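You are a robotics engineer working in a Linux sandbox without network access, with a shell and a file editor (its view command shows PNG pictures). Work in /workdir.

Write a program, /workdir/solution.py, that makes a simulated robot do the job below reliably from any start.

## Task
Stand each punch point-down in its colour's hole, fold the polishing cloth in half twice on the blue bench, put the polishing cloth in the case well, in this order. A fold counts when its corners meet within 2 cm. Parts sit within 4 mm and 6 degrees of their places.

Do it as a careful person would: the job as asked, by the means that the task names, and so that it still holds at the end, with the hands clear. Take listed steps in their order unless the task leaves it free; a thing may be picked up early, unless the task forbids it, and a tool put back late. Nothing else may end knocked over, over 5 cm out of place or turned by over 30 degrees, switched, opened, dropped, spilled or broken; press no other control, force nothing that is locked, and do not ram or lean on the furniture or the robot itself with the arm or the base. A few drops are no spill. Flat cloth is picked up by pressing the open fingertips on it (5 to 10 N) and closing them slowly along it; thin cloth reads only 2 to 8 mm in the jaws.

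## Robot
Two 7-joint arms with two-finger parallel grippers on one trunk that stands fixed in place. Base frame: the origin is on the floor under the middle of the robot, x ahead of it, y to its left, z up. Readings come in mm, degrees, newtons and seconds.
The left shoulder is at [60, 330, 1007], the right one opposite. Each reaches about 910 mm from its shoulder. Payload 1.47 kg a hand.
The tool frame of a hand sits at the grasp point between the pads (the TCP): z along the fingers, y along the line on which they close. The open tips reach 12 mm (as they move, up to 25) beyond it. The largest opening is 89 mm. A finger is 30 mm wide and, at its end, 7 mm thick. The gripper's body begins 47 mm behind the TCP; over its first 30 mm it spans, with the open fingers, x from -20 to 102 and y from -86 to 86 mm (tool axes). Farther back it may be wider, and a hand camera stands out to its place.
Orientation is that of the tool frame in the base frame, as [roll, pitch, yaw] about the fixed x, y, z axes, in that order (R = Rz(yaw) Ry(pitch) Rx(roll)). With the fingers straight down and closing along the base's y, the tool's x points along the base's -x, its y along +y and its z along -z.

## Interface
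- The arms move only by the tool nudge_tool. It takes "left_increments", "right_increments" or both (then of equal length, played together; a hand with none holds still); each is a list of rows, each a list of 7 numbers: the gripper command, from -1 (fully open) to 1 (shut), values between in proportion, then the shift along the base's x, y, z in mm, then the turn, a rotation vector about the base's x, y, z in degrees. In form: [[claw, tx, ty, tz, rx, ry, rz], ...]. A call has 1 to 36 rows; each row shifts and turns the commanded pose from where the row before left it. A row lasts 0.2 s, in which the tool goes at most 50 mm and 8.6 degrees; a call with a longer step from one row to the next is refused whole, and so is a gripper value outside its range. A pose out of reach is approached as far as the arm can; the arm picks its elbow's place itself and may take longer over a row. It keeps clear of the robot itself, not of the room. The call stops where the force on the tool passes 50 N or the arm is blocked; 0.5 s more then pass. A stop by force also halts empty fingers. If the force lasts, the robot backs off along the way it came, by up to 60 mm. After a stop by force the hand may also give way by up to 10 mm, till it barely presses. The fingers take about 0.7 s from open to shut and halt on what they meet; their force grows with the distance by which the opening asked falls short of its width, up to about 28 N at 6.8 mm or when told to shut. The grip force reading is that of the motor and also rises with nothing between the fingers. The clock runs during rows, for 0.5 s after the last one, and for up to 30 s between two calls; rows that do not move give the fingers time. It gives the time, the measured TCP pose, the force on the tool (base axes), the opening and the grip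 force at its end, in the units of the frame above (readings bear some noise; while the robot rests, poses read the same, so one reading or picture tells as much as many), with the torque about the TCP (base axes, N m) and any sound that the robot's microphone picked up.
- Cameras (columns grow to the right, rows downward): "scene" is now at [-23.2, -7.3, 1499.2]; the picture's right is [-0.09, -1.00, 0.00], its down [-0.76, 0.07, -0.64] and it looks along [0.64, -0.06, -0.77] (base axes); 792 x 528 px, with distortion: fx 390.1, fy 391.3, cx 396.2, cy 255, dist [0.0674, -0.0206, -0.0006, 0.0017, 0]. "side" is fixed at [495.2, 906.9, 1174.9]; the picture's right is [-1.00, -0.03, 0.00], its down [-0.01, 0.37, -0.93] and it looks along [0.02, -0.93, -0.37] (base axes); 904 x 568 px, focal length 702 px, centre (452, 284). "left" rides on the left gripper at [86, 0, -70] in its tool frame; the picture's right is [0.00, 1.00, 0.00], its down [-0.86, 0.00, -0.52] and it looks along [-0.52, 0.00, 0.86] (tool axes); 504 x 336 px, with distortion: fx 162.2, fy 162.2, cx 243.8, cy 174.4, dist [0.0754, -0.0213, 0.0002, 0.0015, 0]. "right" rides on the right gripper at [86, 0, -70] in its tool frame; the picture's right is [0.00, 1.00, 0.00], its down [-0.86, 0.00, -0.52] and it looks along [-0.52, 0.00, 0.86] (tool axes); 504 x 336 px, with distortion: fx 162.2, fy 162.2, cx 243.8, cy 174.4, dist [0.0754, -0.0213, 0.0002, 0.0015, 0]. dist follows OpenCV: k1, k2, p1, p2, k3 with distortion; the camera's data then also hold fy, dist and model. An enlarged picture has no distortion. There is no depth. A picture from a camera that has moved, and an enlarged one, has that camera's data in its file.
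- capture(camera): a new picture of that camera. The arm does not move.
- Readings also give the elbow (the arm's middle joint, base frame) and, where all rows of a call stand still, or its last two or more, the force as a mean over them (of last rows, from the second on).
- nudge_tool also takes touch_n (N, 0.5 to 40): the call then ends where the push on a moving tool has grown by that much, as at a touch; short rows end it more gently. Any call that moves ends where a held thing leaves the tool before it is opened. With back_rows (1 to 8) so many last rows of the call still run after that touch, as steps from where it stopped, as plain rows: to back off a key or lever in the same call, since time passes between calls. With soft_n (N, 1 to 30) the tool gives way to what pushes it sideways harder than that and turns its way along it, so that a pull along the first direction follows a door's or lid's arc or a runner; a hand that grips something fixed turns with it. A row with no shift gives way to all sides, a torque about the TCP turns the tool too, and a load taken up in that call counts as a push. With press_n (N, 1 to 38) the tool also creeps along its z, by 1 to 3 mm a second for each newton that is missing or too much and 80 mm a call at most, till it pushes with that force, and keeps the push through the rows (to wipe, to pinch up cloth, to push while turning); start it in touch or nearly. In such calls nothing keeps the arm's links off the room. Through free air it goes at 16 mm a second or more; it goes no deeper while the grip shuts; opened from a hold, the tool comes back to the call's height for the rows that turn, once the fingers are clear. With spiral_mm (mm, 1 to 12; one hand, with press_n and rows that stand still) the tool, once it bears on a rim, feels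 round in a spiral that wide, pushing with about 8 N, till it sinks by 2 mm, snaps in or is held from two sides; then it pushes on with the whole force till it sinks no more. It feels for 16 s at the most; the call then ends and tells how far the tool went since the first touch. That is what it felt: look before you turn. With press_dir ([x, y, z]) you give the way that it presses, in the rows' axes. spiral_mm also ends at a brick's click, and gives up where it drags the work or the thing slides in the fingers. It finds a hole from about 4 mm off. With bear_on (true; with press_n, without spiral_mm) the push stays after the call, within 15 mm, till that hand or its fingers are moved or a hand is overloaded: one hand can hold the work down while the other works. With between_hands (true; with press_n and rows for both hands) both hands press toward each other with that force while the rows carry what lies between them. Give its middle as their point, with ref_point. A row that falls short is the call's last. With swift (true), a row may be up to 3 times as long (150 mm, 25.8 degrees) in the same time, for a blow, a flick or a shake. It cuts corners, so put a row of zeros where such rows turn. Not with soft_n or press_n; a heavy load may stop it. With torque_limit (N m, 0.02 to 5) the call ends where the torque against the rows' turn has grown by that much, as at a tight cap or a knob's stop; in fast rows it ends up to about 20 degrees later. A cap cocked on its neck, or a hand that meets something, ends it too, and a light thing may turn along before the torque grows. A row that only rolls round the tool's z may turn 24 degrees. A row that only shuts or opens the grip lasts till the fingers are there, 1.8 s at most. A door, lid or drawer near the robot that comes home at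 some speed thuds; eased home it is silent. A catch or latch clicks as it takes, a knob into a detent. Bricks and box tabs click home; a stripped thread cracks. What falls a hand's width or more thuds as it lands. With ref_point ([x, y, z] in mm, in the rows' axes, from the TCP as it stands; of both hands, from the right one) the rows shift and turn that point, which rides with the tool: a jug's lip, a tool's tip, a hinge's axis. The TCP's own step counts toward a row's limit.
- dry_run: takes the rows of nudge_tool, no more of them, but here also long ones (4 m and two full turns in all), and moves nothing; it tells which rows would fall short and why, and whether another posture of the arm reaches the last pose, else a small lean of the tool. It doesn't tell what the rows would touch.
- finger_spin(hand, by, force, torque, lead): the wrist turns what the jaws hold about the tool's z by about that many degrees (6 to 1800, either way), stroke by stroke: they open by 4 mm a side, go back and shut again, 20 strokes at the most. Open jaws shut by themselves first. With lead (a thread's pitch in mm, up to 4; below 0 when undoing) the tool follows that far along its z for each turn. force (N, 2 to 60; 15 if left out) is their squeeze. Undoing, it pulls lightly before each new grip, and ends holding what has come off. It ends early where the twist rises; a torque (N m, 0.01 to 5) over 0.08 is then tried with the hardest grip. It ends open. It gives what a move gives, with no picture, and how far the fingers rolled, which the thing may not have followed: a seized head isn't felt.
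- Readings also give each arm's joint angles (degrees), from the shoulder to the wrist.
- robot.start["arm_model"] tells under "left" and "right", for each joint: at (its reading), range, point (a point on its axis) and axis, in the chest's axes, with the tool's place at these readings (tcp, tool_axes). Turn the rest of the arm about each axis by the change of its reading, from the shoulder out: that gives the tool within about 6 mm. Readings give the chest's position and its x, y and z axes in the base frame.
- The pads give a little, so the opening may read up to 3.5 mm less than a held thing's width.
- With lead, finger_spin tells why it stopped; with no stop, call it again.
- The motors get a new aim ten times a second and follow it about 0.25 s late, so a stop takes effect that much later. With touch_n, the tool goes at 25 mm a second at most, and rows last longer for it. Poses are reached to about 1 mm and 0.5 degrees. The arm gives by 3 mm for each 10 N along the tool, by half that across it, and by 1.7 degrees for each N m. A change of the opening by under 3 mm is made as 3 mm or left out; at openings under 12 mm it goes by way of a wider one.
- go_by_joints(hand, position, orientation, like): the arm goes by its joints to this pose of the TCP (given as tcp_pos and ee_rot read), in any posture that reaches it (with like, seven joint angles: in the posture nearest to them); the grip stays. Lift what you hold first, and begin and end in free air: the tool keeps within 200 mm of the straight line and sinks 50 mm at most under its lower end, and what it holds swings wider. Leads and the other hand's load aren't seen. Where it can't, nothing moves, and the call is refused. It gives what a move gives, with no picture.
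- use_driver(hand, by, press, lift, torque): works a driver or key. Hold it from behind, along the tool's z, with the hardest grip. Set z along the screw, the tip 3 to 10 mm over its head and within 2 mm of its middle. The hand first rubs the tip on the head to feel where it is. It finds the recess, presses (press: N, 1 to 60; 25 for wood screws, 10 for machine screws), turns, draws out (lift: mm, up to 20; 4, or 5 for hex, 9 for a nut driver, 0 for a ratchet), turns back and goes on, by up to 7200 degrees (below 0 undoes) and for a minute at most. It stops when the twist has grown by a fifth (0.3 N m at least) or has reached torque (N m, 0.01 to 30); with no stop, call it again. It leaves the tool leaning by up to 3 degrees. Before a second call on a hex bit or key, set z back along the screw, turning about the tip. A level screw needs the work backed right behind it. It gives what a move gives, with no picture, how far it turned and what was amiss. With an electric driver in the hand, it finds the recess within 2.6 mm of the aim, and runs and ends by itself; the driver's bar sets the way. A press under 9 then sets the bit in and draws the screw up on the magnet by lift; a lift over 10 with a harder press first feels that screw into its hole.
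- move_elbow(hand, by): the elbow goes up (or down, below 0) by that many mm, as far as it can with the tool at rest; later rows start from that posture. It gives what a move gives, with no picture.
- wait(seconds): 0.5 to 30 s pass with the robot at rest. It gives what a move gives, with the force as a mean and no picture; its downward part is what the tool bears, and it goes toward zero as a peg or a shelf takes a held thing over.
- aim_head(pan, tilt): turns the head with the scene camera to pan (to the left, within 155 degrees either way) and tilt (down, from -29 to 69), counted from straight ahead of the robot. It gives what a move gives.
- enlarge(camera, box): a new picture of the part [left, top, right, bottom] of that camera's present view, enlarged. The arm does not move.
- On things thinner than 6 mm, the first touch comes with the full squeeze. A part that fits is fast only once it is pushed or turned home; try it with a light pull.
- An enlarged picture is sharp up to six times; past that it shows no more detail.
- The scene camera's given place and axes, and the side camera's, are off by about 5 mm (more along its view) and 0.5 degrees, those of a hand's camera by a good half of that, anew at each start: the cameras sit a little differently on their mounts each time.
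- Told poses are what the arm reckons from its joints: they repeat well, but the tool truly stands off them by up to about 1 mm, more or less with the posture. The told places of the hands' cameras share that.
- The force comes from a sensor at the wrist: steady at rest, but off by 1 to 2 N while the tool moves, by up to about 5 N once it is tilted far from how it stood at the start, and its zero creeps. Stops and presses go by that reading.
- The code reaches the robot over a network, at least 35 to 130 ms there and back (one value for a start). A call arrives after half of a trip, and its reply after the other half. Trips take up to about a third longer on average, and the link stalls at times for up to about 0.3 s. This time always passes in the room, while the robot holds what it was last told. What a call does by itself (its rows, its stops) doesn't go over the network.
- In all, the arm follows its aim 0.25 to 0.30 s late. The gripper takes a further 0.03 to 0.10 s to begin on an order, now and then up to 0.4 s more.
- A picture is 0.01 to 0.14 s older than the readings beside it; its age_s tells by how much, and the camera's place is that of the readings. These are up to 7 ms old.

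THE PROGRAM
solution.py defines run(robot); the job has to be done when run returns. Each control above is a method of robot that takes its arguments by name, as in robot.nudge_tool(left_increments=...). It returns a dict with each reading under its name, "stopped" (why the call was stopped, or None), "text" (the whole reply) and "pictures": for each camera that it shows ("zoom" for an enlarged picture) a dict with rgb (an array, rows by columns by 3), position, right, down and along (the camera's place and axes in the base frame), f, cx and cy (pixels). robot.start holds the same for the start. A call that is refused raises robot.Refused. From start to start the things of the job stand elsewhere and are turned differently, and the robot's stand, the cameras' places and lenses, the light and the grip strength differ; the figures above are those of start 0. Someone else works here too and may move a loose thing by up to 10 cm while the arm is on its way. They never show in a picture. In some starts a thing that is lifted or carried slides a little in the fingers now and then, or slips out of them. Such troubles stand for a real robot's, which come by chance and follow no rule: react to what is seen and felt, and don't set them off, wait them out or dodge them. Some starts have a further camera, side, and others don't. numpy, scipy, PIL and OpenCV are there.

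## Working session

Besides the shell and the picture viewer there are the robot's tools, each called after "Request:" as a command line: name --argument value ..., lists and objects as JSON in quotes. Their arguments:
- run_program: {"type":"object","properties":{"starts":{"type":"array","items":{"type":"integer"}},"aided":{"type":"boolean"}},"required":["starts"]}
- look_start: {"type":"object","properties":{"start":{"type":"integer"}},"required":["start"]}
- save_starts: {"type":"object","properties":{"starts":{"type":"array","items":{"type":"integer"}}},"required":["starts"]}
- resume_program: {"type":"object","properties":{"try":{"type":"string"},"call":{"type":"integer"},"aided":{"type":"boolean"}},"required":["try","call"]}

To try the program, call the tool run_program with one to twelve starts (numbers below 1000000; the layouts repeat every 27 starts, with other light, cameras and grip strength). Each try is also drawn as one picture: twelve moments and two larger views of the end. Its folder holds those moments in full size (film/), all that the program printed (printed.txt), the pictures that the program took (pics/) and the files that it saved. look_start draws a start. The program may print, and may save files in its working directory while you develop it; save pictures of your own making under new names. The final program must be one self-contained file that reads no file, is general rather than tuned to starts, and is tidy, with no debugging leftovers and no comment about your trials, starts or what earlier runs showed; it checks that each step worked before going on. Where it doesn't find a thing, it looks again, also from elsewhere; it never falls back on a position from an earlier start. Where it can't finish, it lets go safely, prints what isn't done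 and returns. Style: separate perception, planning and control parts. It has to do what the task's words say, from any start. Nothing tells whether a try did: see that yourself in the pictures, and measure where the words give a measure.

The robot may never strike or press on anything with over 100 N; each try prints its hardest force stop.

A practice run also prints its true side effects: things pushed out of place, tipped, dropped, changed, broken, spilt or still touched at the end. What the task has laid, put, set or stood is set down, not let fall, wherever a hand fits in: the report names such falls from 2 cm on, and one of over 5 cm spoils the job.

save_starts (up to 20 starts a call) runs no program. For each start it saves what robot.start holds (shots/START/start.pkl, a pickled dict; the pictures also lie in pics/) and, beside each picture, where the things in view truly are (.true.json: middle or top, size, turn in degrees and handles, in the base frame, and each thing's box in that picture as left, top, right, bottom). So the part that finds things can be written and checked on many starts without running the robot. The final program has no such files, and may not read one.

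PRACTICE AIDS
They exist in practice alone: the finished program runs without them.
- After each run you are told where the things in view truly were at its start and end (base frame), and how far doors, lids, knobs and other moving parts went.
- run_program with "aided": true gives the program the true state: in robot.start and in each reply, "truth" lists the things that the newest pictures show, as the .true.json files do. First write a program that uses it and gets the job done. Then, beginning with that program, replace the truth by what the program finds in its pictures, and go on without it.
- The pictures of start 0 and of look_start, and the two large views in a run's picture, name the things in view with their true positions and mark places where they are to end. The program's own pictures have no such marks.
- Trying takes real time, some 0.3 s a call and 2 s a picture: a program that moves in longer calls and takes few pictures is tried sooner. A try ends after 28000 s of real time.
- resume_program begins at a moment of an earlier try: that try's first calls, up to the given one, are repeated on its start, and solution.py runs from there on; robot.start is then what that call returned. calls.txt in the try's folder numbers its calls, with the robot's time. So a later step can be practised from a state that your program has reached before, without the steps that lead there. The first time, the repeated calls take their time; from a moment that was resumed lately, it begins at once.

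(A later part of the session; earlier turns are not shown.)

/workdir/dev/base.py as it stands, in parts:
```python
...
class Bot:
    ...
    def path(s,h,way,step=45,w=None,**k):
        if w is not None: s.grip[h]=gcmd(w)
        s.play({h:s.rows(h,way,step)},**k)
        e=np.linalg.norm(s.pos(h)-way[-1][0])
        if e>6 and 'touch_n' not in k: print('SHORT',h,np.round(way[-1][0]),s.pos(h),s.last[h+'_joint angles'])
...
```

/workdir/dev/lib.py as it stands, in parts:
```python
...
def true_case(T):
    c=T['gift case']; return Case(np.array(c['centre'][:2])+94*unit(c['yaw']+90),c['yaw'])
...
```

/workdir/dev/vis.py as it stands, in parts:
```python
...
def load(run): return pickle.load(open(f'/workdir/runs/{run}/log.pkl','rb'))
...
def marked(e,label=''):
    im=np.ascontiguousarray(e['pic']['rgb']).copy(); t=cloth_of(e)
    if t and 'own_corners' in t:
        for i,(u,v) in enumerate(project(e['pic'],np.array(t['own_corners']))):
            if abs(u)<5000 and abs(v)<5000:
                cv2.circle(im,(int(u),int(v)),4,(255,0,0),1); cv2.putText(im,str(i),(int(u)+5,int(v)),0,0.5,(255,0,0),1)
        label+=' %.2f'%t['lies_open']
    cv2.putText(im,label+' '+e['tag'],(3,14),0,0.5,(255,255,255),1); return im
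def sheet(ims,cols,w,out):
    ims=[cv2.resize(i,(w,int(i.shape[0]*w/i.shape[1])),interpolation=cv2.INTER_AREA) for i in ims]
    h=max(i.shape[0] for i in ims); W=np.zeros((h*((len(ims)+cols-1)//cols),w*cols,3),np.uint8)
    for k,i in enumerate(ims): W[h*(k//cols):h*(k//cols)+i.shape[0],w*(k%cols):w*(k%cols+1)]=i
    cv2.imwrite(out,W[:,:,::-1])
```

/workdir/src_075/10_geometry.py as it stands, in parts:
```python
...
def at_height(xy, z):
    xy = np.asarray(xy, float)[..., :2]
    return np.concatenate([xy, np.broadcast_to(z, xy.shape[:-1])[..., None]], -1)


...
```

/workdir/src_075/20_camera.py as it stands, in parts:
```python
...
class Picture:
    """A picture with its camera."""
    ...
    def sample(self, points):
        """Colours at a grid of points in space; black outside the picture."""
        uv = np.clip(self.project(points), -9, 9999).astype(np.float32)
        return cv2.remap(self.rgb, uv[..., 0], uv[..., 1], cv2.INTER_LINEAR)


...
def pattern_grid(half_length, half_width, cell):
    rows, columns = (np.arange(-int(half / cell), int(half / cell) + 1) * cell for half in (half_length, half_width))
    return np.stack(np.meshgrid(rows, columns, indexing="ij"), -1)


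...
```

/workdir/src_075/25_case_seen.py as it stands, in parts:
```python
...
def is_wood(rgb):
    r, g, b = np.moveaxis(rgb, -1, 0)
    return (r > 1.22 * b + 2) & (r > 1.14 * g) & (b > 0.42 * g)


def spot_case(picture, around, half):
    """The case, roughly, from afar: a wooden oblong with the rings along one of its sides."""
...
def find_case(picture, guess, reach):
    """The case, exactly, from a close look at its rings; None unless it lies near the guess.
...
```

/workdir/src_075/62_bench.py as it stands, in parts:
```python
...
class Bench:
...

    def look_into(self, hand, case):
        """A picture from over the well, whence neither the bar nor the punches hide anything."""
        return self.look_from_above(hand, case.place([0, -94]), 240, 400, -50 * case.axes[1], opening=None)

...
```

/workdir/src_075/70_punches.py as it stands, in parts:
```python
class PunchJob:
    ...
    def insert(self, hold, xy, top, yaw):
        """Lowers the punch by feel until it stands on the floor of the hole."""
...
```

```bash
cd /workdir && cat src/25_case_seen.py src/20_camera.py; cat dev/vis.py; ls runs/075_start210/pics | head -40
```

```text
def unlike_bench(rgb):
    """0 on the blue bench, rising to 1 on grey and on warm colours."""
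    r, _, b = np.moveaxis(cv2.GaussianBlur(rgb, (0, 0), 0.8), -1, 0)
    blueness = (b - r) / (b + r + 30)
    typical = np.percentile(blueness[b > 0], 80) if (b > 0).any() else 0
    return np.where(b > 0, np.clip((typical - blueness) / 0.18, 0, 1), 1).astype(np.float32)


RING_RGB = {"white": (200, 192, 186), "yellow": (205, 162, 85), "orange": (208, 112, 55), "red": (175, 55, 38),
            "pink": (200, 140, 152), "purple": (100, 70, 132), "blue": (50, 95, 158), "green": (62, 128, 62),
            "black": (50, 45, 42)}
SLEEVE_RGB = {"white": (160, 155, 147), "yellow": (130, 92, 5), "orange": (168, 68, 3), "red": (110, 8, 4),
              "pink": (172, 102, 124), "purple": (46, 28, 68), "blue": (6, 55, 108), "green": (11, 87, 34),
              "black": (15, 14, 14)}
WOOD_RGB = (112, 74, 50)


def tint(rgb):
    """A colour as a point that shade and glare move little: its hue, and a share of its brightness."""
    hue, saturation, value = cv2.cvtColor(np.float32([[rgb]]) + 4, cv2.COLOR_RGB2HSV)[0, 0]
    return np.r_[1.5 * unit(hue) * np.clip((saturation - 0.15) / 0.35, 0, 1), 0.4 * np.log(value)]


def ring_mismatch(picture, colour, xy):
    """How unlike that colour's ring the picture is round a hole at xy."""
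    seen = picture.sample(circle(xy, np.mean(Case.RING), HOLE_TOP, 24)[None])
    return length(tint(np.median(seen[0], 0)) - tint(RING_RGB[colour]))


def shows_ring(picture, colour, xy):
    """Whether the ring at xy is more like that colour's than like any other."""
    return colour == min(COLOURS, key=lambda other: ring_mismatch(picture, other, xy))


def case_pattern(cell):
    grid = pattern_grid(Case.HALF_LENGTH, Case.BAR_HALF_WIDTH - 2, cell / 3)
    pattern = np.full(grid.shape[:2] + (3,), WOOD_RGB, np.float32)
    for colour in COLOURS:
        radius = np.linalg.norm(grid - Case([0, 0], 0).hole(colour), axis=-1)
        pattern[radius < Case.RING[1]] = RING_RGB[colour]
        pattern[radius < Case.RING[0]] = (25, 15, 10)
    return cv2.resize(pattern, None, fx=1 / 3, fy=1 / 3, interpolation=cv2.INTER_AREA)


def rim_edges(xy, radii):
    """Points on circles round a hole, with the short normals across which to compare."""
    outward = circle([0, 0], 1, 0, 40)
    points = [at_height(xy, HOLE_TOP) + radius * outward for radius in radii]
    return np.concatenate(points), 0.7 * np.concatenate([outward] * len(radii))


def fit_edges(picture, points, normals, middle, angle, reach):
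    """(strength, middle, angle) that lay the edges of a thing, given in its own frame, on those in the picture."""
    def placed(middle, angle):
        R = turn("z", angle)
        return points @ R.T + at_height(middle, 0), normals @ R.T

    guesses = [(*snap(picture, *(a[::3] for a in placed(middle, angle + off)), reach), angle + off)
               for off in np.arange(-2, 2.1, 0.5)]
    _, shift, angle = max(guesses, key=lambda guess: guess[0])
    start = np.array([*(middle + shift), 2 * angle])
    fit = optimize.minimize(lambda p: -edge_strength(picture, *(a[None] for a in placed(p[:2], p[2] / 2)))[0],
                            start, method="Nelder-Mead", options=dict(
                                initial_simplex=start + np.vstack([np.zeros(3), 0.5 * np.eye(3)]), xatol=0.05))
    return -fit.fun, fit.x[:2], fit.x[2] / 2


def row_edges(radii):
    """The rims of a row of nine holes, in the row's own frame."""
    rims = [rim_edges([k * PITCH, 0], radii) for k in range(-4, 5)]
    return [np.concatenate(part) for part in zip(*rims)]


def is_wood(rgb):
    r, g, b = np.moveaxis(rgb, -1, 0)
    return (r > 1.22 * b + 2) & (r > 1.14 * g) & (b > 0.42 * g)


def spot_case(picture, around, half):
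    """The case, roughly, from afar: a wooden oblong with the rings along one of its sides."""
    view = TopView(picture, around, half + 170, WELL_RIM, cell=5.0)
    size = np.array([Case.HALF_LENGTH, (Case.BAR_HALF_WIDTH - Case.WELL_FRONT) / 2])
    pattern = oblong_pattern(size, 35, view.cell)
    wood = is_wood(cv2.blur(view.rgb, (2, 2))).astype(np.float32)
    fit, centre, angle = best_match(view, wood, pattern, np.arange(0, 180, 3), cv2.TM_CCOEFF)
    if fit < 0.3 * pattern.size * pattern.var():
        return None
    sides = [Case(centre + (size[1] - Case.BAR_HALF_WIDTH) * unit(own + 90), own) for own in (angle, angle + 180)]
    return max((match_rings(picture, side, 30, 6) for side in sides), key=lambda match: match[0])[1]


def match_rings(picture, guess, reach, swing):
    """(likeness, case) for the row of rings, within that reach and angle of the guess."""
    view = TopView(picture, guess.middle, Case.HALF_LENGTH + reach, HOLE_TOP, cell=3.0)
    likeness, *place = best_match(view, view.rgb, case_pattern(view.cell), guess.angle + np.arange(-swing, swing + 1, 2),
                                  within=reach)
    return likeness, Case(*place)


def find_case(picture, guess, reach):
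    """The case, exactly, from a close look at its rings; None unless it lies near the guess.
    The rings' edges place the row, and their colours tell which hole is which."""
    rough = match_rings(picture, guess, reach, 2 * int(reach / 8))[1]
    strength, middle, angle = fit_edges(picture, *row_edges(Case.RING), rough.middle, rough.angle, 6.0)
    case = min((Case(middle + k * PITCH * unit(angle), angle) for k in range(-2, 3)),
               key=lambda case: sum(ring_mismatch(picture, colour, case.hole(colour)) for colour in COLOURS))
    margins = case.place(pattern_grid(140, 17, 17)[:, ::2])
    wood = is_wood(picture.sample(at_height(margins, HOLE_TOP))).mean()
    return case if strength > 0.45 and wood > 0.25 else None


def ring_contrast(picture, colour, places):
    """0 to 1 for each place: how plainly the wood gives way to that colour at both edges of a ring round it."""
    own = np.sqrt(np.add(RING_RGB[colour], 12.0)) - np.sqrt(np.add(WOOD_RGB, 12.0))

    def shade(radius):
        seen = picture.sample(at_height(places, HOLE_TOP)[:, None] + circle([0, 0], radius, 0, 40))
        return np.sqrt(seen + 12) @ own / (own @ own)

    steps = [shade(radius + side) - shade(radius - side) for radius, side in zip(Case.RING, (0.8, -0.8))]
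    return np.clip(2 * np.array(steps), 0, 1).mean((0, 2))


def find_hole(picture, colour, near, reach):
    """The middle of that colour's ring, if it lies within reach of `near`."""
    places = near + pattern_grid(reach, reach, 0.5).reshape(-1, 2)
    contrast = ring_contrast(picture, colour, places)
    rough = places[np.argmax(contrast)]
    return rough + snap(picture, *rim_edges(rough, Case.RING), 0)[1] if contrast.max() > 0.45 else None


def mount_error(sightings):
    """How a hand's camera sits off its told place, from pictures of the rings taken in different poses.
    `sightings` pairs each picture with the case as found in it."""
    rings = [(picture, colour, at_height(xy, HOLE_TOP)) for picture, case in sightings for colour in COLOURS
             if (xy := find_hole(picture, colour, case.hole(colour), 2.0)) is not None]

    def misfit(p):
        true = Case(p[6:8], p[8])
        off = [picture.meet(seen, picture.shifted(p[:6]))[:2] - true.hole(colour) for picture, colour, seen in rings]
        return np.r_[np.ravel(off) / 0.8, p[:3] / 2.0, p[3:6] / 0.3]

    last = sightings[-1][1]
    fit = optimize.least_squares(misfit, [*np.zeros(6), *last.middle, last.angle], loss="soft_l1")
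    return fit.x[:6], Case(fit.x[6:8], fit.x[8])


Rack = namedtuple("Rack", "middle angle punches")
RACK_HALF = np.array([150.0, 25.0])
RACK_HOLE_RADIUS = 7.8


def locate_rack(picture, around, half):
    """(middle, angle) of the rack: the one long, narrow thing on the bench."""
    view = TopView(picture, around, half + 170, HOLE_TOP, 4.0)
    solid = cv2.morphologyEx(unlike_bench(view.rgb), cv2.MORPH_CLOSE, np.ones((5, 5)))
    narrow = cv2.morphologyEx(solid, cv2.MORPH_TOPHAT, cv2.getStructuringElement(cv2.MORPH_ELLIPSE, (29, 29)))
    narrow[np.linalg.norm(view.xy - around, axis=-1) > half + 150] = 0
    fit, middle, angle = best_match(view, narrow, oblong_pattern(RACK_HALF, 16, view.cell), np.arange(-90, 90, 3), cv2.TM_CCOEFF)
    if fit < 0.3 * 300 * 50 / view.cell ** 2 / 2:
        return None
    view = TopView(picture, middle, 200, HOLE_TOP, 1.0)
    return best_match(view, unlike_bench(view.rgb), oblong_pattern(RACK_HALF, 16, view.cell),
                      angle + np.arange(-6, 6.1, 0.5), cv2.TM_CCOEFF)[1:]


def sleeve_mismatch(picture, colour, xy):
    """How unlike that colour's sleeve the picture is where the sleeve of a punch standing at xy would be."""
    heights = head_height(colour) - np.linspace(SLEEVE[0] + 6, SLEEVE[1] - 4, 12)
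    toward = PUNCH_RADIUS * unit(bearing(picture.position[:2] - xy) + np.array([-25, 0, 25])).T
    seen = picture.sample(at_height(np.tile(xy + toward[:, None], (1, 12, 1)), heights))
    return length(tint(np.median(seen.reshape(-1, 3), 0)) - tint(SLEEVE_RGB[colour]))


def punches_in_holes(picture, colours, holes):
    """{colour: name} for those of the punches that stand in one of the holes, given as {name: xy}."""
    def doubt(colour, xy):
        strength, shift = snap(picture, *punch_edges(picture, colour, xy), 3.0)
        like_the_rack = 0.35 * (colour == "white")
        return sleeve_mismatch(picture, colour, xy + shift) + 2 * (1 - strength) + like_the_rack

    doubts = np.array([[doubt(colour, xy) for xy in holes.values()] for colour in colours]).reshape(len(colours), len(holes))
    pairs = zip(*optimize.linear_sum_assignment(np.minimum(doubts, 1.72)))
    return {colours[i]: list(holes)[k] for i, k in pairs if doubts[i, k] < 1.72}


def find_rack(picture, around, half):
    """(middle, angle) of the rack, exactly, from a close look at its holes; or None."""
    located = locate_rack(picture, around, half)
    if located is None:
        return None
    strength, middle, angle = fit_edges(picture, *row_edges([RACK_HOLE_RADIUS]), *located, 13.0)
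    return (middle, angle) if strength > 0.3 else None


def punch_edges(picture, colour, xy):
    """The edges that the camera sees on a standing punch: its sides, its head and the sleeve's ends."""
    top, facing = head_height(colour), bearing(picture.position[:2] - xy)
    points, normals = [], []
    for side in (-1, 1):
        outward = np.r_[unit(facing + side * 86), 0]
        for drop in np.linspace(2, SLEEVE[1], 24):
            points.append(at_height(xy, top - drop) + (PUNCH_RADIUS + 0.1) * outward)
            normals.append(0.5 * outward)
    for outward in circle([0, 0], 1, 0, 32):
        points.append(at_height(xy, top) + HEAD_RADIUS * outward)
        normals.append(0.5 * outward)
    for drop, angle in product(SLEEVE, np.linspace(-65, 65, 12)):
        outward = np.r_[unit(facing + angle), 0]
        points.append(at_height(xy, top - drop) + PUNCH_RADIUS * outward)
        normals.append(0.5 * outward)
    return np.array(points), np.array(normals)


def find_punch(picture, colour, near, reach):
    """Where that colour's punch stands upright and fully down, if within reach of `near`."""
    strength, shift = snap(picture, *punch_edges(picture, colour, near), reach)
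    return near + shift if strength > 0.5 and sleeve_mismatch(picture, colour, near + shift) < 1.6 else None
# ----------------------------------------------------------------------------------------------
# Perception: pictures in, places out
# ----------------------------------------------------------------------------------------------

class Picture:
    """A picture with its camera."""

    def __init__(self, data):
        self.rgb = np.asarray(data["rgb"], np.float32)
        self.position = np.array(data["position"], float)
        self.axes = np.array([data["right"], data["down"], data["along"]], float)
        self.focal = np.array([data["f"], data.get("fy") or data["f"]], float)
        self.centre = np.array([data["cx"], data["cy"]], float)
        self.dist = data.get("dist")
        self.size = np.array(self.rgb.shape[1::-1])

    def project(self, points):
        local = (np.asarray(points, float) - self.position) @ self.axes.T
        depth = np.maximum(local[..., 2], 1e-3)
        x, y = local[..., 0] / depth, local[..., 1] / depth
        if self.dist is not None:
            k1, k2, p1, p2, k3 = self.dist
            r = np.minimum(x * x + y * y, 4.0)
            gain = 1 + k1 * r + k2 * r ** 2 + k3 * r ** 3
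            x, y = (x * gain + 2 * p1 * x * y + p2 * (r + 2 * x * x),
                    y * gain + p1 * (r + 2 * y * y) + 2 * p2 * x * y)
        return np.stack([x, y], -1) * self.focal + self.centre

    def meet(self, seen_at, other):
        """Where the rays to these points end on their level if the camera truly stands like `other`."""
        rays = (seen_at - self.position) @ self.axes.T @ other.axes
        return other.position + rays * ((seen_at[..., 2] - other.position[2]) / rays[..., 2])[..., None]

    def frame(self, points):
        """The smallest box of the picture's shape that holds the points."""
        uv = self.project(points)
        low, high = uv.min(0), uv.max(0)
        half = self.size / 2 * np.clip(((high - low) / self.size).max(), 1 / 6, 1)
        middle = np.clip((low + high) / 2, half, self.size - half)
        return [*(middle - half), *(middle + half)]

    def shifted(self, error):
        """The same picture, its camera moved (mm) and turned (degrees) along its own axes."""
        other = copy(self)
        other.position = self.position + error[:3] @ self.axes
        other.axes = self.axes @ Rotation.from_rotvec(error[3:] @ self.axes, degrees=True).as_matrix().T
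        return other

    def sample(self, points):
        """Colours at a grid of points in space; black outside the picture."""
        uv = np.clip(self.project(points), -9, 9999).astype(np.float32)
        return cv2.remap(self.rgb, uv[..., 0], uv[..., 1], cv2.INTER_LINEAR)


class TopView:
    """A picture redrawn on a level plane: rows run along x, columns along y."""

    def __init__(self, picture, centre, half, z, cell=1.0):
        count = int(2 * half / cell)
        self.cell = cell
        self.origin = np.asarray(centre, float)[:2] - (count - 1) * cell / 2
        self.xy = self.origin + cell * np.stack(np.indices((count, count)), -1)
        self.rgb = picture.sample(at_height(self.xy, z))

    def inside(self, points):
        """Mask of the convex patch that the points span."""
        cells = np.int32(np.round((points - self.origin) / self.cell))[:, ::-1]
        return cv2.fillConvexPoly(np.zeros(self.rgb.shape[:2], np.uint8), cv2.convexHull(cells.copy()), 1) > 0

    def contour(self, mask):
        """Counter-clockwise outline of the largest patch in the mask, or None."""
        found, _ = cv2.findContours(mask.astype(np.uint8), cv2.RETR_EXTERNAL, cv2.CHAIN_APPROX_NONE)
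        if not found:
            return None
        points = self.origin + self.cell * max(found, key=cv2.contourArea)[:, 0, ::-1]
        return points if cv2.contourArea(points.astype(np.float32), True) > 0 else points[::-1]


def best_match(view, image, pattern, angles, measure=cv2.TM_CCOEFF_NORMED, within=np.inf):
    """(likeness, middle, angle) of the place where an image drawn on the view looks most like the pattern,
    no farther from the view's middle than `within`."""
    count = len(image)
    offsets = np.indices(count + 1 - np.array(pattern.shape[:2])) - (count - np.array(pattern.shape[:2]))[:, None, None] / 2
    allowed = np.uint8(view.cell * np.hypot(*offsets) <= within)
    best = (-np.inf, None, None)
    for angle in angles:
        spin = cv2.getRotationMatrix2D(((count - 1) / 2,) * 2, float(angle), 1.0)
        turned = cv2.warpAffine(image, spin, (count, count), flags=cv2.WARP_INVERSE_MAP | cv2.INTER_LINEAR)
        _, likeness, _, corner = cv2.minMaxLoc(cv2.matchTemplate(turned, pattern, measure), allowed)
        if likeness > best[0]:
            column, row = spin @ [corner[0] + (pattern.shape[1] - 1) / 2, corner[1] + (pattern.shape[0] - 1) / 2, 1]
            best = (likeness, view.origin + view.cell * np.array([row, column]), float(angle))
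    return best


def pattern_grid(half_length, half_width, cell):
    rows, columns = (np.arange(-int(half / cell), int(half / cell) + 1) * cell for half in (half_length, half_width))
    return np.stack(np.meshgrid(rows, columns, indexing="ij"), -1)


def oblong_pattern(half_size, margin, cell):
    grid = np.abs(pattern_grid(*(half_size + margin), cell))
    return np.clip((half_size - grid) / cell + 0.5, 0, 1).prod(-1).astype(np.float32)


def edge_strength(picture, points, normals):
    """0 to 1 for each set of points: how plainly the colour changes across them."""
    inside, outside = (np.sqrt(picture.sample(points + side * normals) + 12) for side in (-1, 1))
    return np.tanh(np.linalg.norm(inside - outside, axis=-1) / 2).mean(-1)


def snap(picture, points, normals, reach):
    """(strength, shift): the level shift, within reach, that lays a model's edges on the picture's."""
    shift = np.zeros(3)
    for half, step in ((reach, 0.5), (0.6, 0.1)):
        shifts = shift + at_height(pattern_grid(half, half, step).reshape(-1, 2), 0)
        strength = edge_strength(picture, points + shifts[:, None], normals)
        shift = shifts[np.argmax(strength)]
    return float(strength.max()), shift[:2]
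import sys,pickle,numpy as np,cv2
sys.path.insert(0,'/workdir/dev')
from base import project
def load(run): return pickle.load(open(f'/workdir/runs/{run}/log.pkl','rb'))
def cloth_of(e):
    t=[t for t in (e['truth'] or []) if t['name']=='polishing cloth']; return t[0] if t else None
def marked(e,label=''):
    im=np.ascontiguousarray(e['pic']['rgb']).copy(); t=cloth_of(e)
    if t and 'own_corners' in t:
        for i,(u,v) in enumerate(project(e['pic'],np.array(t['own_corners']))):
            if abs(u)<5000 and abs(v)<5000:
                cv2.circle(im,(int(u),int(v)),4,(255,0,0),1); cv2.putText(im,str(i),(int(u)+5,int(v)),0,0.5,(255,0,0),1)
        label+=' %.2f'%t['lies_open']
    cv2.putText(im,label+' '+e['tag'],(3,14),0,0.5,(255,255,255),1); return im
def sheet(ims,cols,w,out):
    ims=[cv2.resize(i,(w,int(i.shape[0]*w/i.shape[1])),interpolation=cv2.INTER_AREA) for i in ims]
    h=max(i.shape[0] for i in ims); W=np.zeros((h*((len(ims)+cols-1)//cols),w*cols,3),np.uint8)
    for k,i in enumerate(ims): W[h*(k//cols):h*(k//cols)+i.shape[0],w*(k%cols):w*(k%cols+1)]=i
    cv2.imwrite(out,W[:,:,::-1])
000_left.json
000_left.png
000_right.json
000_right.png
000_scene.json
000_scene.png
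000_side.json
000_side.png
006_scene.json
006_scene.png
008_left.json
008_left.png
009_zoom.json
009_zoom.png
012_zoom.json
012_zoom.png
014_zoom.json
014_zoom.png
017_zoom.json
017_zoom.png
018_scene.json
018_scene.png
020_zoom.json
020_zoom.png
025_right.json
025_right.png
026_zoom.json
026_zoom.png
029_zoom.json
029_zoom.png
032_scene.json
032_scene.png
034_zoom.json
034_zoom.png
037_zoom.json
037_zoom.png
039_right.json
039_right.png
041_zoom.json
041_zoom.png
```

```bash
cd /workdir && cat dev/lib.py | head -40; cat > /tmp/a.py <<'E'
import sys; sys.path.insert(0,'dev')
from vis import *
L=load('075_start210')
ims=[marked(e,str(e['n'])+e['cam']) for e in L if e['n']>=6]
sheet(ims[:20],4,450,'v/a.png')
E
python /tmp/a.py
```

```text
import glob,json,pickle
_src=''.join(open(f).read() for f in sorted(glob.glob('/workdir/src/*.py')))
exec(compile(_src,'SRC','exec'))
def things(s):
    T={}
    for f in glob.glob(f'/workdir/shots/{s}/pics/*.true.json')+glob.glob(f'/workdir/shots/{(s+27)%54}/pics/*.true.json'):
        for t in json.load(open(f))['things']: T[t['name']]=t
    return T
def true_case(T):
    c=T['gift case']; return Case(np.array(c['centre'][:2])+94*unit(c['yaw']+90),c['yaw'])
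def true_punches(T): return {c:np.array(T[c+' grip punch']['centre'][:2]) for c in COLOURS if c+' grip punch' in T}
```

View /workdir/v/a.png

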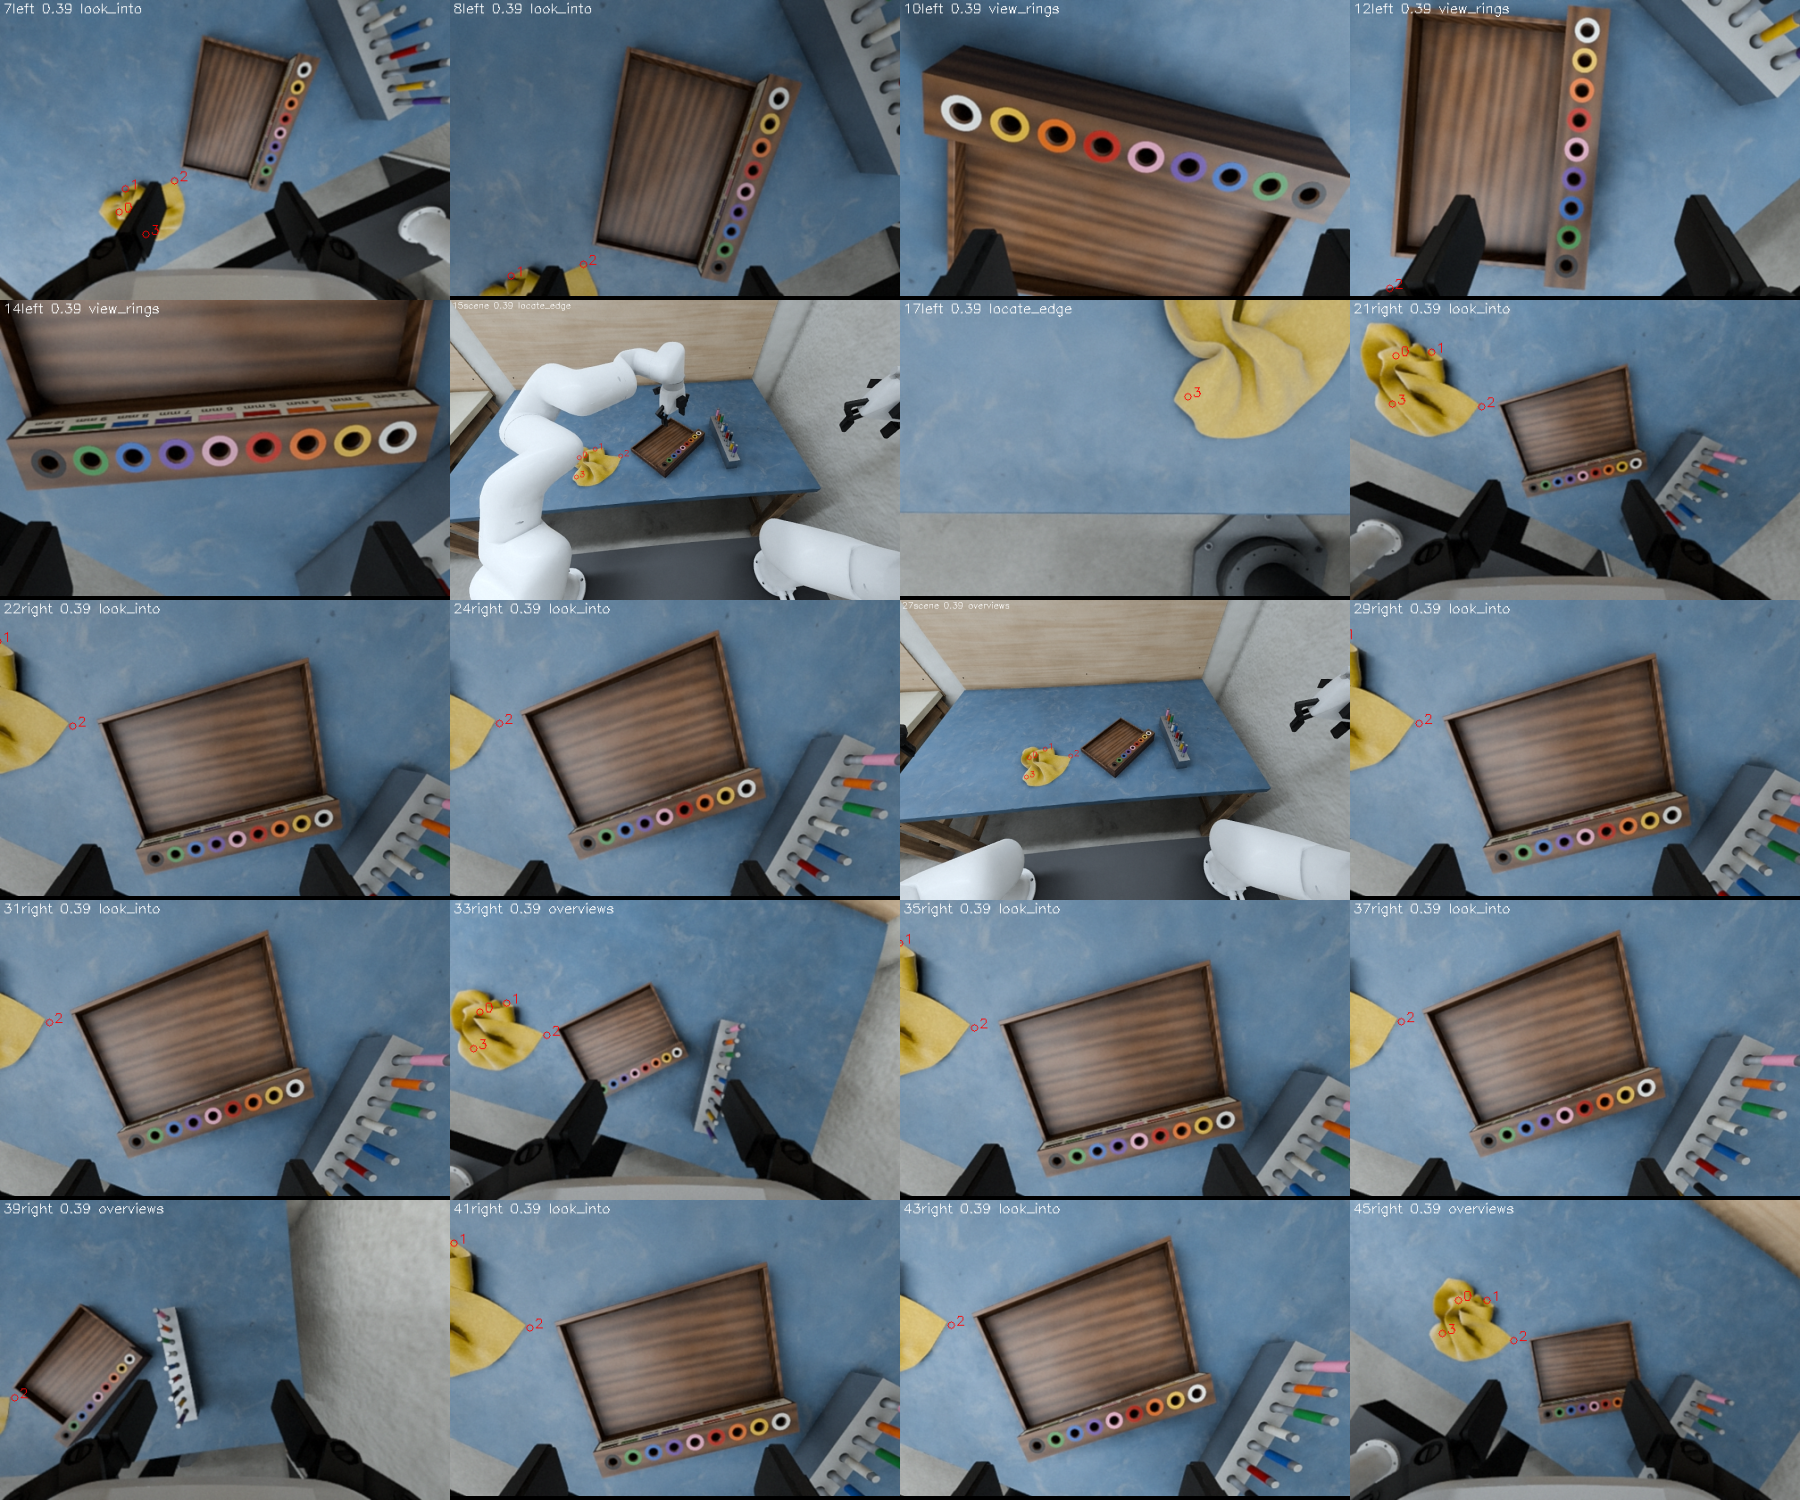

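```bash
cd /workdir && cat > /tmp/a.py <<'E'
import sys; sys.path.insert(0,'dev')
exec(open('dev/lib.py').read())
from vis import load,sheet
L=load('075_start210'); T={t['name']:t for e in L for t in e['truth'] or []}; tc=true_case(T); print(tc.middle,tc.angle)
ims=[]
for e in L:
    if e['tag']=='look_into' and e['n'] not in (7,21):
        p=Picture(e['pic']); s=spot_case(p,tc.well,130); f=s and find_case(p,s,12)
        print(e['n'],s and (s.middle-tc.middle).round(),s and s.angle-tc.angle,f and (f.middle-tc.middle).round(), find_case(p,tc,12) is not None)
        ims.append(np.uint8(np.repeat(is_wood(p.rgb)[...,None],3,2)*255))
        print(np.percentile(p.sample(at_height(tc.well+pattern_grid(60,60,5),746)).reshape(-1,3),[10,50,90],axis=0).round().tolist(), np.median(p.rgb.reshape(-1,3),0))
sheet(ims[:4],4,450,'v/a.png')
E
python /tmp/a.py; grep -n "is_wood\|unlike_bench" src/*.py; cat src/30_cloth_seen.py; ls runs | wc -l; ls runs/*/log.pkl | wc -l; du -sh runs
```

```text
[548.38205877 -87.29788682] 134.0
8 [ 1. -2.] 0.0 [ 1. -1.] True
[[78.0, 63.0, 54.0], [95.0, 78.0, 68.0], [108.0, 92.0, 83.0]] [ 75.  95. 114.]
22 [173. -27.] 100.0 None True
[[89.0, 69.0, 56.0], [111.0, 88.0, 74.0], [132.0, 115.0, 105.0]] [ 95. 113. 131.]
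24 [171. -33.] 103.0 None True
[[102.0, 82.0, 69.0], [123.0, 99.0, 84.0], [139.0, 119.0, 108.0]] [100. 116. 135.]
29 [173. -27.] 100.0 None True
[[98.0, 77.0, 63.0], [121.0, 97.0, 82.0], [144.0, 125.0, 115.0]] [103. 122. 141.]
31 [171. -29.] 103.0 None True
[[100.0, 80.0, 68.0], [122.0, 98.0, 82.0], [138.0, 117.0, 105.0]] [ 99. 115. 134.]
35 [173. -27.] 100.0 None True
[[99.0, 78.0, 63.0], [123.0, 98.0, 82.0], [146.0, 127.0, 117.0]] [107. 126. 146.]
37 [171. -29.] 103.0 None True
[[109.0, 87.0, 74.0], [132.0, 106.0, 89.0], [149.0, 127.0, 115.0]] [107. 125. 145.]
41 [174. -24.] 100.0 None True
[[94.0, 73.0, 59.0], [116.0, 91.0, 75.0], [139.0, 119.0, 108.0]] [102. 121. 140.]
43 [171. -29.] 103.0 None True
[[112.0, 90.0, 76.0], [135.0, 109.0, 92.0], [153.0, 130.0, 118.0]] [110. 129. 150.]
47 [173. -27.] 100.0 None True
[[94.0, 73.0, 60.0], [116.0, 92.0, 78.0], [139.0, 120.0, 109.0]] [100. 119. 137.]
49 [171. -29.] 103.0 None True
[[91.0, 73.0, 62.0], [111.0, 89.0, 75.0], [127.0, 107.0, 97.0]] [ 90. 106. 123.]
src/25_case_seen.py:3:def unlike_bench(rgb):
src/25_case_seen.py:76:def is_wood(rgb):
src/25_case_seen.py:86:    wood = is_wood(cv2.blur(view.rgb, (2, 2))).astype(np.float32)
src/25_case_seen.py:110:    wood = is_wood(picture.sample(at_height(margins, HOLE_TOP))).mean()
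src/25_case_seen.py:158:    solid = cv2.morphologyEx(unlike_bench(view.rgb), cv2.MORPH_CLOSE, np.ones((5, 5)))
src/25_case_seen.py:165:    return best_match(view, unlike_bench(view.rgb), oblong_pattern(RACK_HALF, 16, view.cell),
src/30_cloth_seen.py:136:    blue = ((unlike_bench(view.rgb) < 0.5) & seen).sum(1) / np.maximum(seen.sum(1), 1)


def is_cloth(view):
    """Mask of what is yellow (wood is redder), judged against the cloth's own shade, which glare can make pale.
    Sloping parts shine almost white, and count where they border on the yellow."""
    r, g, b = np.moveaxis(cv2.GaussianBlur(view.rgb, (0, 0), 0.8), -1, 0)
    yellow = (g - b - 4) / (g + 1) * (g - b > 0.58 * (r - b))
    plain = yellow > 0.17
    if not plain.any():
        return plain
    core = ndimage.binary_opening(yellow > np.clip(0.5 * np.median(yellow[plain]), 0.12, 0.25))
    shining = (yellow > 0.02) & (r > 0.92 * np.median(r[plain]))
    return ndimage.binary_dilation(core, iterations=int(np.ceil(9 / view.cell)), mask=shining)


Corner = namedtuple("Corner", "point inward index doubt")
Box = namedtuple("Box", "centre angle size")


class Outline:
    """The cloth's silhouette on the bench, as counter-clockwise points 1 mm apart."""

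    def __init__(self, contour):
        smooth = ndimage.gaussian_filter1d(contour, 1.2, axis=0, mode="wrap")
        closed = np.vstack([smooth, smooth[:1]])
        run = np.r_[0, np.cumsum(np.linalg.norm(np.diff(closed, axis=0), axis=1))]
        steps = np.arange(0, run[-1], 1.0)
        self.points = np.stack([np.interp(steps, run, closed[:, i]) for i in (0, 1)], 1)
        moments = cv2.moments(self.points.astype(np.float32))
        self.area = moments["m00"]
        self.centre = np.array([moments["m10"], moments["m01"]]) / self.area
        self.corners = self._corners()

    def arc(self, start, stop):
        return self.points.take(np.arange(start, stop), axis=0, mode="wrap")

    def _turning(self, span):
        ahead = np.roll(self.points, -span, 0) - self.points
        behind = self.points - np.roll(self.points, span, 0)
        return wrap(np.degrees(np.arctan2(*ahead.T[::-1]) - np.arctan2(*behind.T[::-1])))

    def _corners(self):
        """Convex bends of the outline. A real corner of the cloth is a crisp right angle with
        straight sides; `doubt` grows as a bend departs from that."""
        fine, medium, coarse = self._turning(8), self._turning(22), self._turning(45)
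        strength = fine + medium
        peaks = (strength == ndimage.maximum_filter1d(strength, 41, mode="wrap")) & (medium > 28)
        found = []
        for i in np.flatnonzero(peaks):
            ends = self.arc(i - 25, i + 26)[[0, -1]]
            chord = bearing(ends[1] - ends[0])
            doubt = (0.4 * abs(fine[i] - 82) + 0.4 * abs(medium[i] - 87) + 0.3 * abs(coarse[i] - 89))
            found.append(Corner(self.points[i], chord + 90, int(i), float(doubt)))
        return found

    def box(self, facing=0.0):
        """The smallest rectangle round the outline, its own x as near to `facing` as can be."""
        centre, size, angle = cv2.minAreaRect(self.points.astype(np.float32))
        quarters = round((facing - angle) / 90)
        return Box(np.array(centre), angle + 90 * quarters, np.roll(size, quarters))

    def lengthwise(self):
        """That rectangle with its own x along its longer sides."""
        box = self.box()
        return box if box.size[0] > box.size[1] else self.box(wrap(box.angle + 90, 180))

    def extreme(self, direction):
        return self.points[np.argmax(self.points @ unit(direction))]


def outline_of(view, mask):
    contour = view.contour(ndimage.binary_opening(mask, iterations=2))
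    if contour is None or cv2.contourArea(contour.astype(np.float32)) < 0.06 * CLOTH_SIDE ** 2:
        return None
    return Outline(contour)


def hidden_by(solid, picture, view, z):
    """Mask of what a convex solid covers of the view, which is drawn at height z."""
    drop = (solid[:, 2:] - z) / (picture.position[2] - solid[:, 2:])
    return view.inside(solid[:, :2] + drop * (solid[:, :2] - picture.position[:2]))


def find_cloth(picture, around, half, case):
    """Outline of the cloth on the bench near `around`. What the case covers is left out."""
    view = TopView(picture, around, half, BENCH_Z + 2, cell=max(0.5, half / 400))
    solid = np.r_[at_height(case.corners, BENCH_Z + 2), at_height(case.corners, WELL_RIM),
                  at_height(case.bar, HOLE_TOP)]
    covered = ndimage.binary_dilation(hidden_by(solid, picture, view, BENCH_Z + 2), iterations=int(5 / view.cell))
    return outline_of(view, is_cloth(view) & ~covered)


def find_cloth_in_case(picture, case):
    """Outline of the cloth if it lies in or on the case; else None."""
    view = TopView(picture, case.well, 300, HOLE_FLOOR + 4, cell=0.75)
    label = np.r_[at_height(case.bar[2:], HOLE_FLOOR + 4), at_height(case.bar[2:], HOLE_TOP)]
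    cloth = outline_of(view, is_cloth(view) & ~hidden_by(label, picture, view, HOLE_FLOOR + 4))
    return cloth if cloth is not None and case.beyond_case(cloth.points).min() < -12 else None


def is_flat(cloth):
    """Whether the outline is the full square, with no corner tucked in."""
    angle = cloth.box().angle
    corners = np.array([cloth.extreme(angle + 45 + 90 * k) for k in range(4)])
    sides = np.linalg.norm(corners - np.roll(corners, 1, 0), axis=1)
    note("flat?", "%.3f" % (cloth.area / CLOTH_SIDE ** 2), sides)
    return cloth.area > 0.915 * CLOTH_SIDE ** 2 and sides.min() > CLOTH_SIDE - 22


def is_folded(cloth, times, fill, spread=14.0):
    """Whether the outline is the trim rectangle of a cloth folded that often: it fills that share of its box,
    which is less than `spread` too large. Layers that miss one another by 2 cm would widen or notch it."""
    size = np.sort(cloth.box().size)
    excess = size - [CLOTH_SIDE / 2, CLOTH_SIDE / times]
    note("folded?", excess, "%.3f" % (cloth.area / size.prod()))
    return -8 < excess.min() and excess.max() < spread and cloth.area > fill * size.prod()


def middle_line(cloth, angle):
    """(centre, angle, length) of the line that halves the flat cloth, square to about that angle."""
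    left, right = ((cloth.extreme(angle + side * 45) + cloth.extreme(angle + side * 135)) / 2 for side in (1, -1))
    return (left + right) / 2, bearing(left - right) - 90, length(left - right)


def far_side(cloth, origin, heading):
    """How far from `origin` the middle of the outline's side toward `heading` lies."""
    along, across = np.array([unit(heading), unit(heading + 90)]) @ (cloth.points - origin).T
    along = along[np.abs(across) < max(45, np.abs(across).min() + 1)]
    return float(np.median(along[along > along.max() - 30]))


def find_bench_edge(picture, around, half):
    """The x of the bench's near edge."""
    view = TopView(picture, around, half, BENCH_Z, cell=half / 150)
    seen = view.rgb.sum(-1) > 0
    blue = ((unlike_bench(view.rgb) < 0.5) & seen).sum(1) / np.maximum(seen.sum(1), 1)
    rise = ndimage.gaussian_filter1d(blue, 3, order=1)
    return float(view.xy[np.argmax(rise), 0, 0]) if blue.max() - blue.min() > 0.4 else None
149
143
4.7G	runs
```

View /workdir/v/a.png

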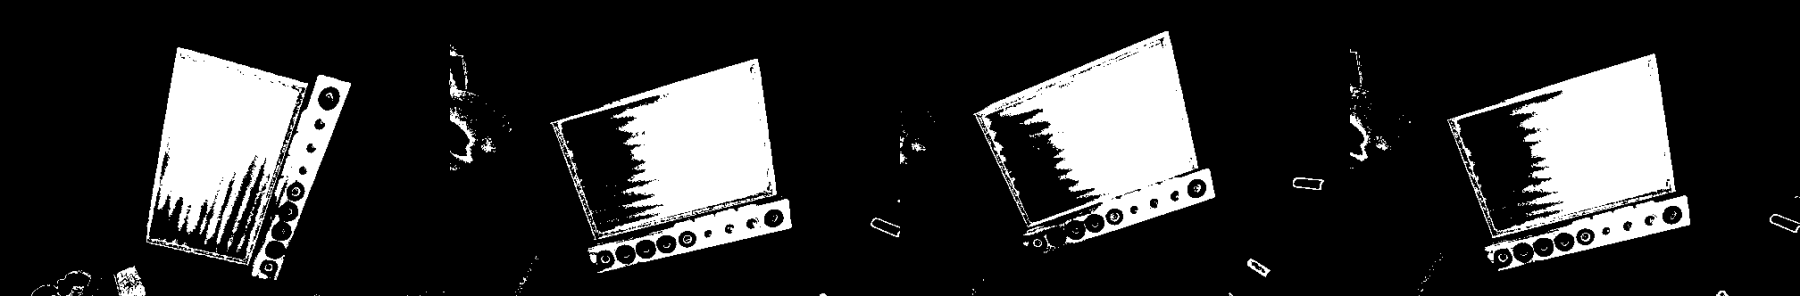

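```bash
cd /workdir && nproc && free -g | head -2 && cat > dev/casedb.py <<'E'
import sys,glob,pickle,os; sys.path.insert(0,'dev')
import numpy as np
D=[]; seen={}
for f in sorted(glob.glob('runs/*/log.pkl')):
    run=f.split('/')[1]
    try: L=pickle.load(open(f,'rb'))
    except Exception as e: continue
    st=run.split('start')[1]; T={}
    for e in L:
        for t in e['truth'] or []: T[t['name']]=t
        if 'gift case' in T and e['tag'] in('look_into','overviews','view_rings'):
            key=(st,e['tag'],e['cam'],e['pic']['rgb'].shape,e['pic']['f']>250, T.get('white grip punch',{}).get('centre',[0,0])[1]//100, T.get('polishing cloth',{}).get('centre',[0,0])[1]//100)
            seen[key]=seen.get(key,0)+1
            if seen[key]<=(3 if e['tag']=='view_rings' else 2): D.append(dict(run=run,n=e['n'],tag=e['tag'],cam=e['cam'],pic=e['pic'],T=dict(T)))
for s in range(40):
    S=pickle.load(open(f'shots/{s}/start.pkl','rb')); T={}
    import json
    for f in glob.glob(f'shots/{s}/pics/*.true.json'):
        for t in json.load(open(f))['things']: T[t['name']]=t
    if 'gift case' in T: D.append(dict(run='shot%d'%s,n=0,tag='overviews',cam='scene',pic=S['pictures']['scene'],T=T))
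pickle.dump(D,open('v/casedb.pkl','wb')); 
import collections; print(collections.Counter((d['tag'],d['cam']) for d in D), len({d['run'].split('start')[-1] for d in D}))
E
python dev/casedb.py
```

```text
2
               total        used        free      shared  buff/cache   available
Mem:               3           0           3           0           0           3
Counter({('look_into', 'left'): 193, ('overviews', 'scene'): 183, ('view_rings', 'left'): 114, ('look_into', 'right'): 113, ('view_rings', 'right'): 87, ('overviews', 'left'): 15, ('overviews', 'right'): 5}) 93
```

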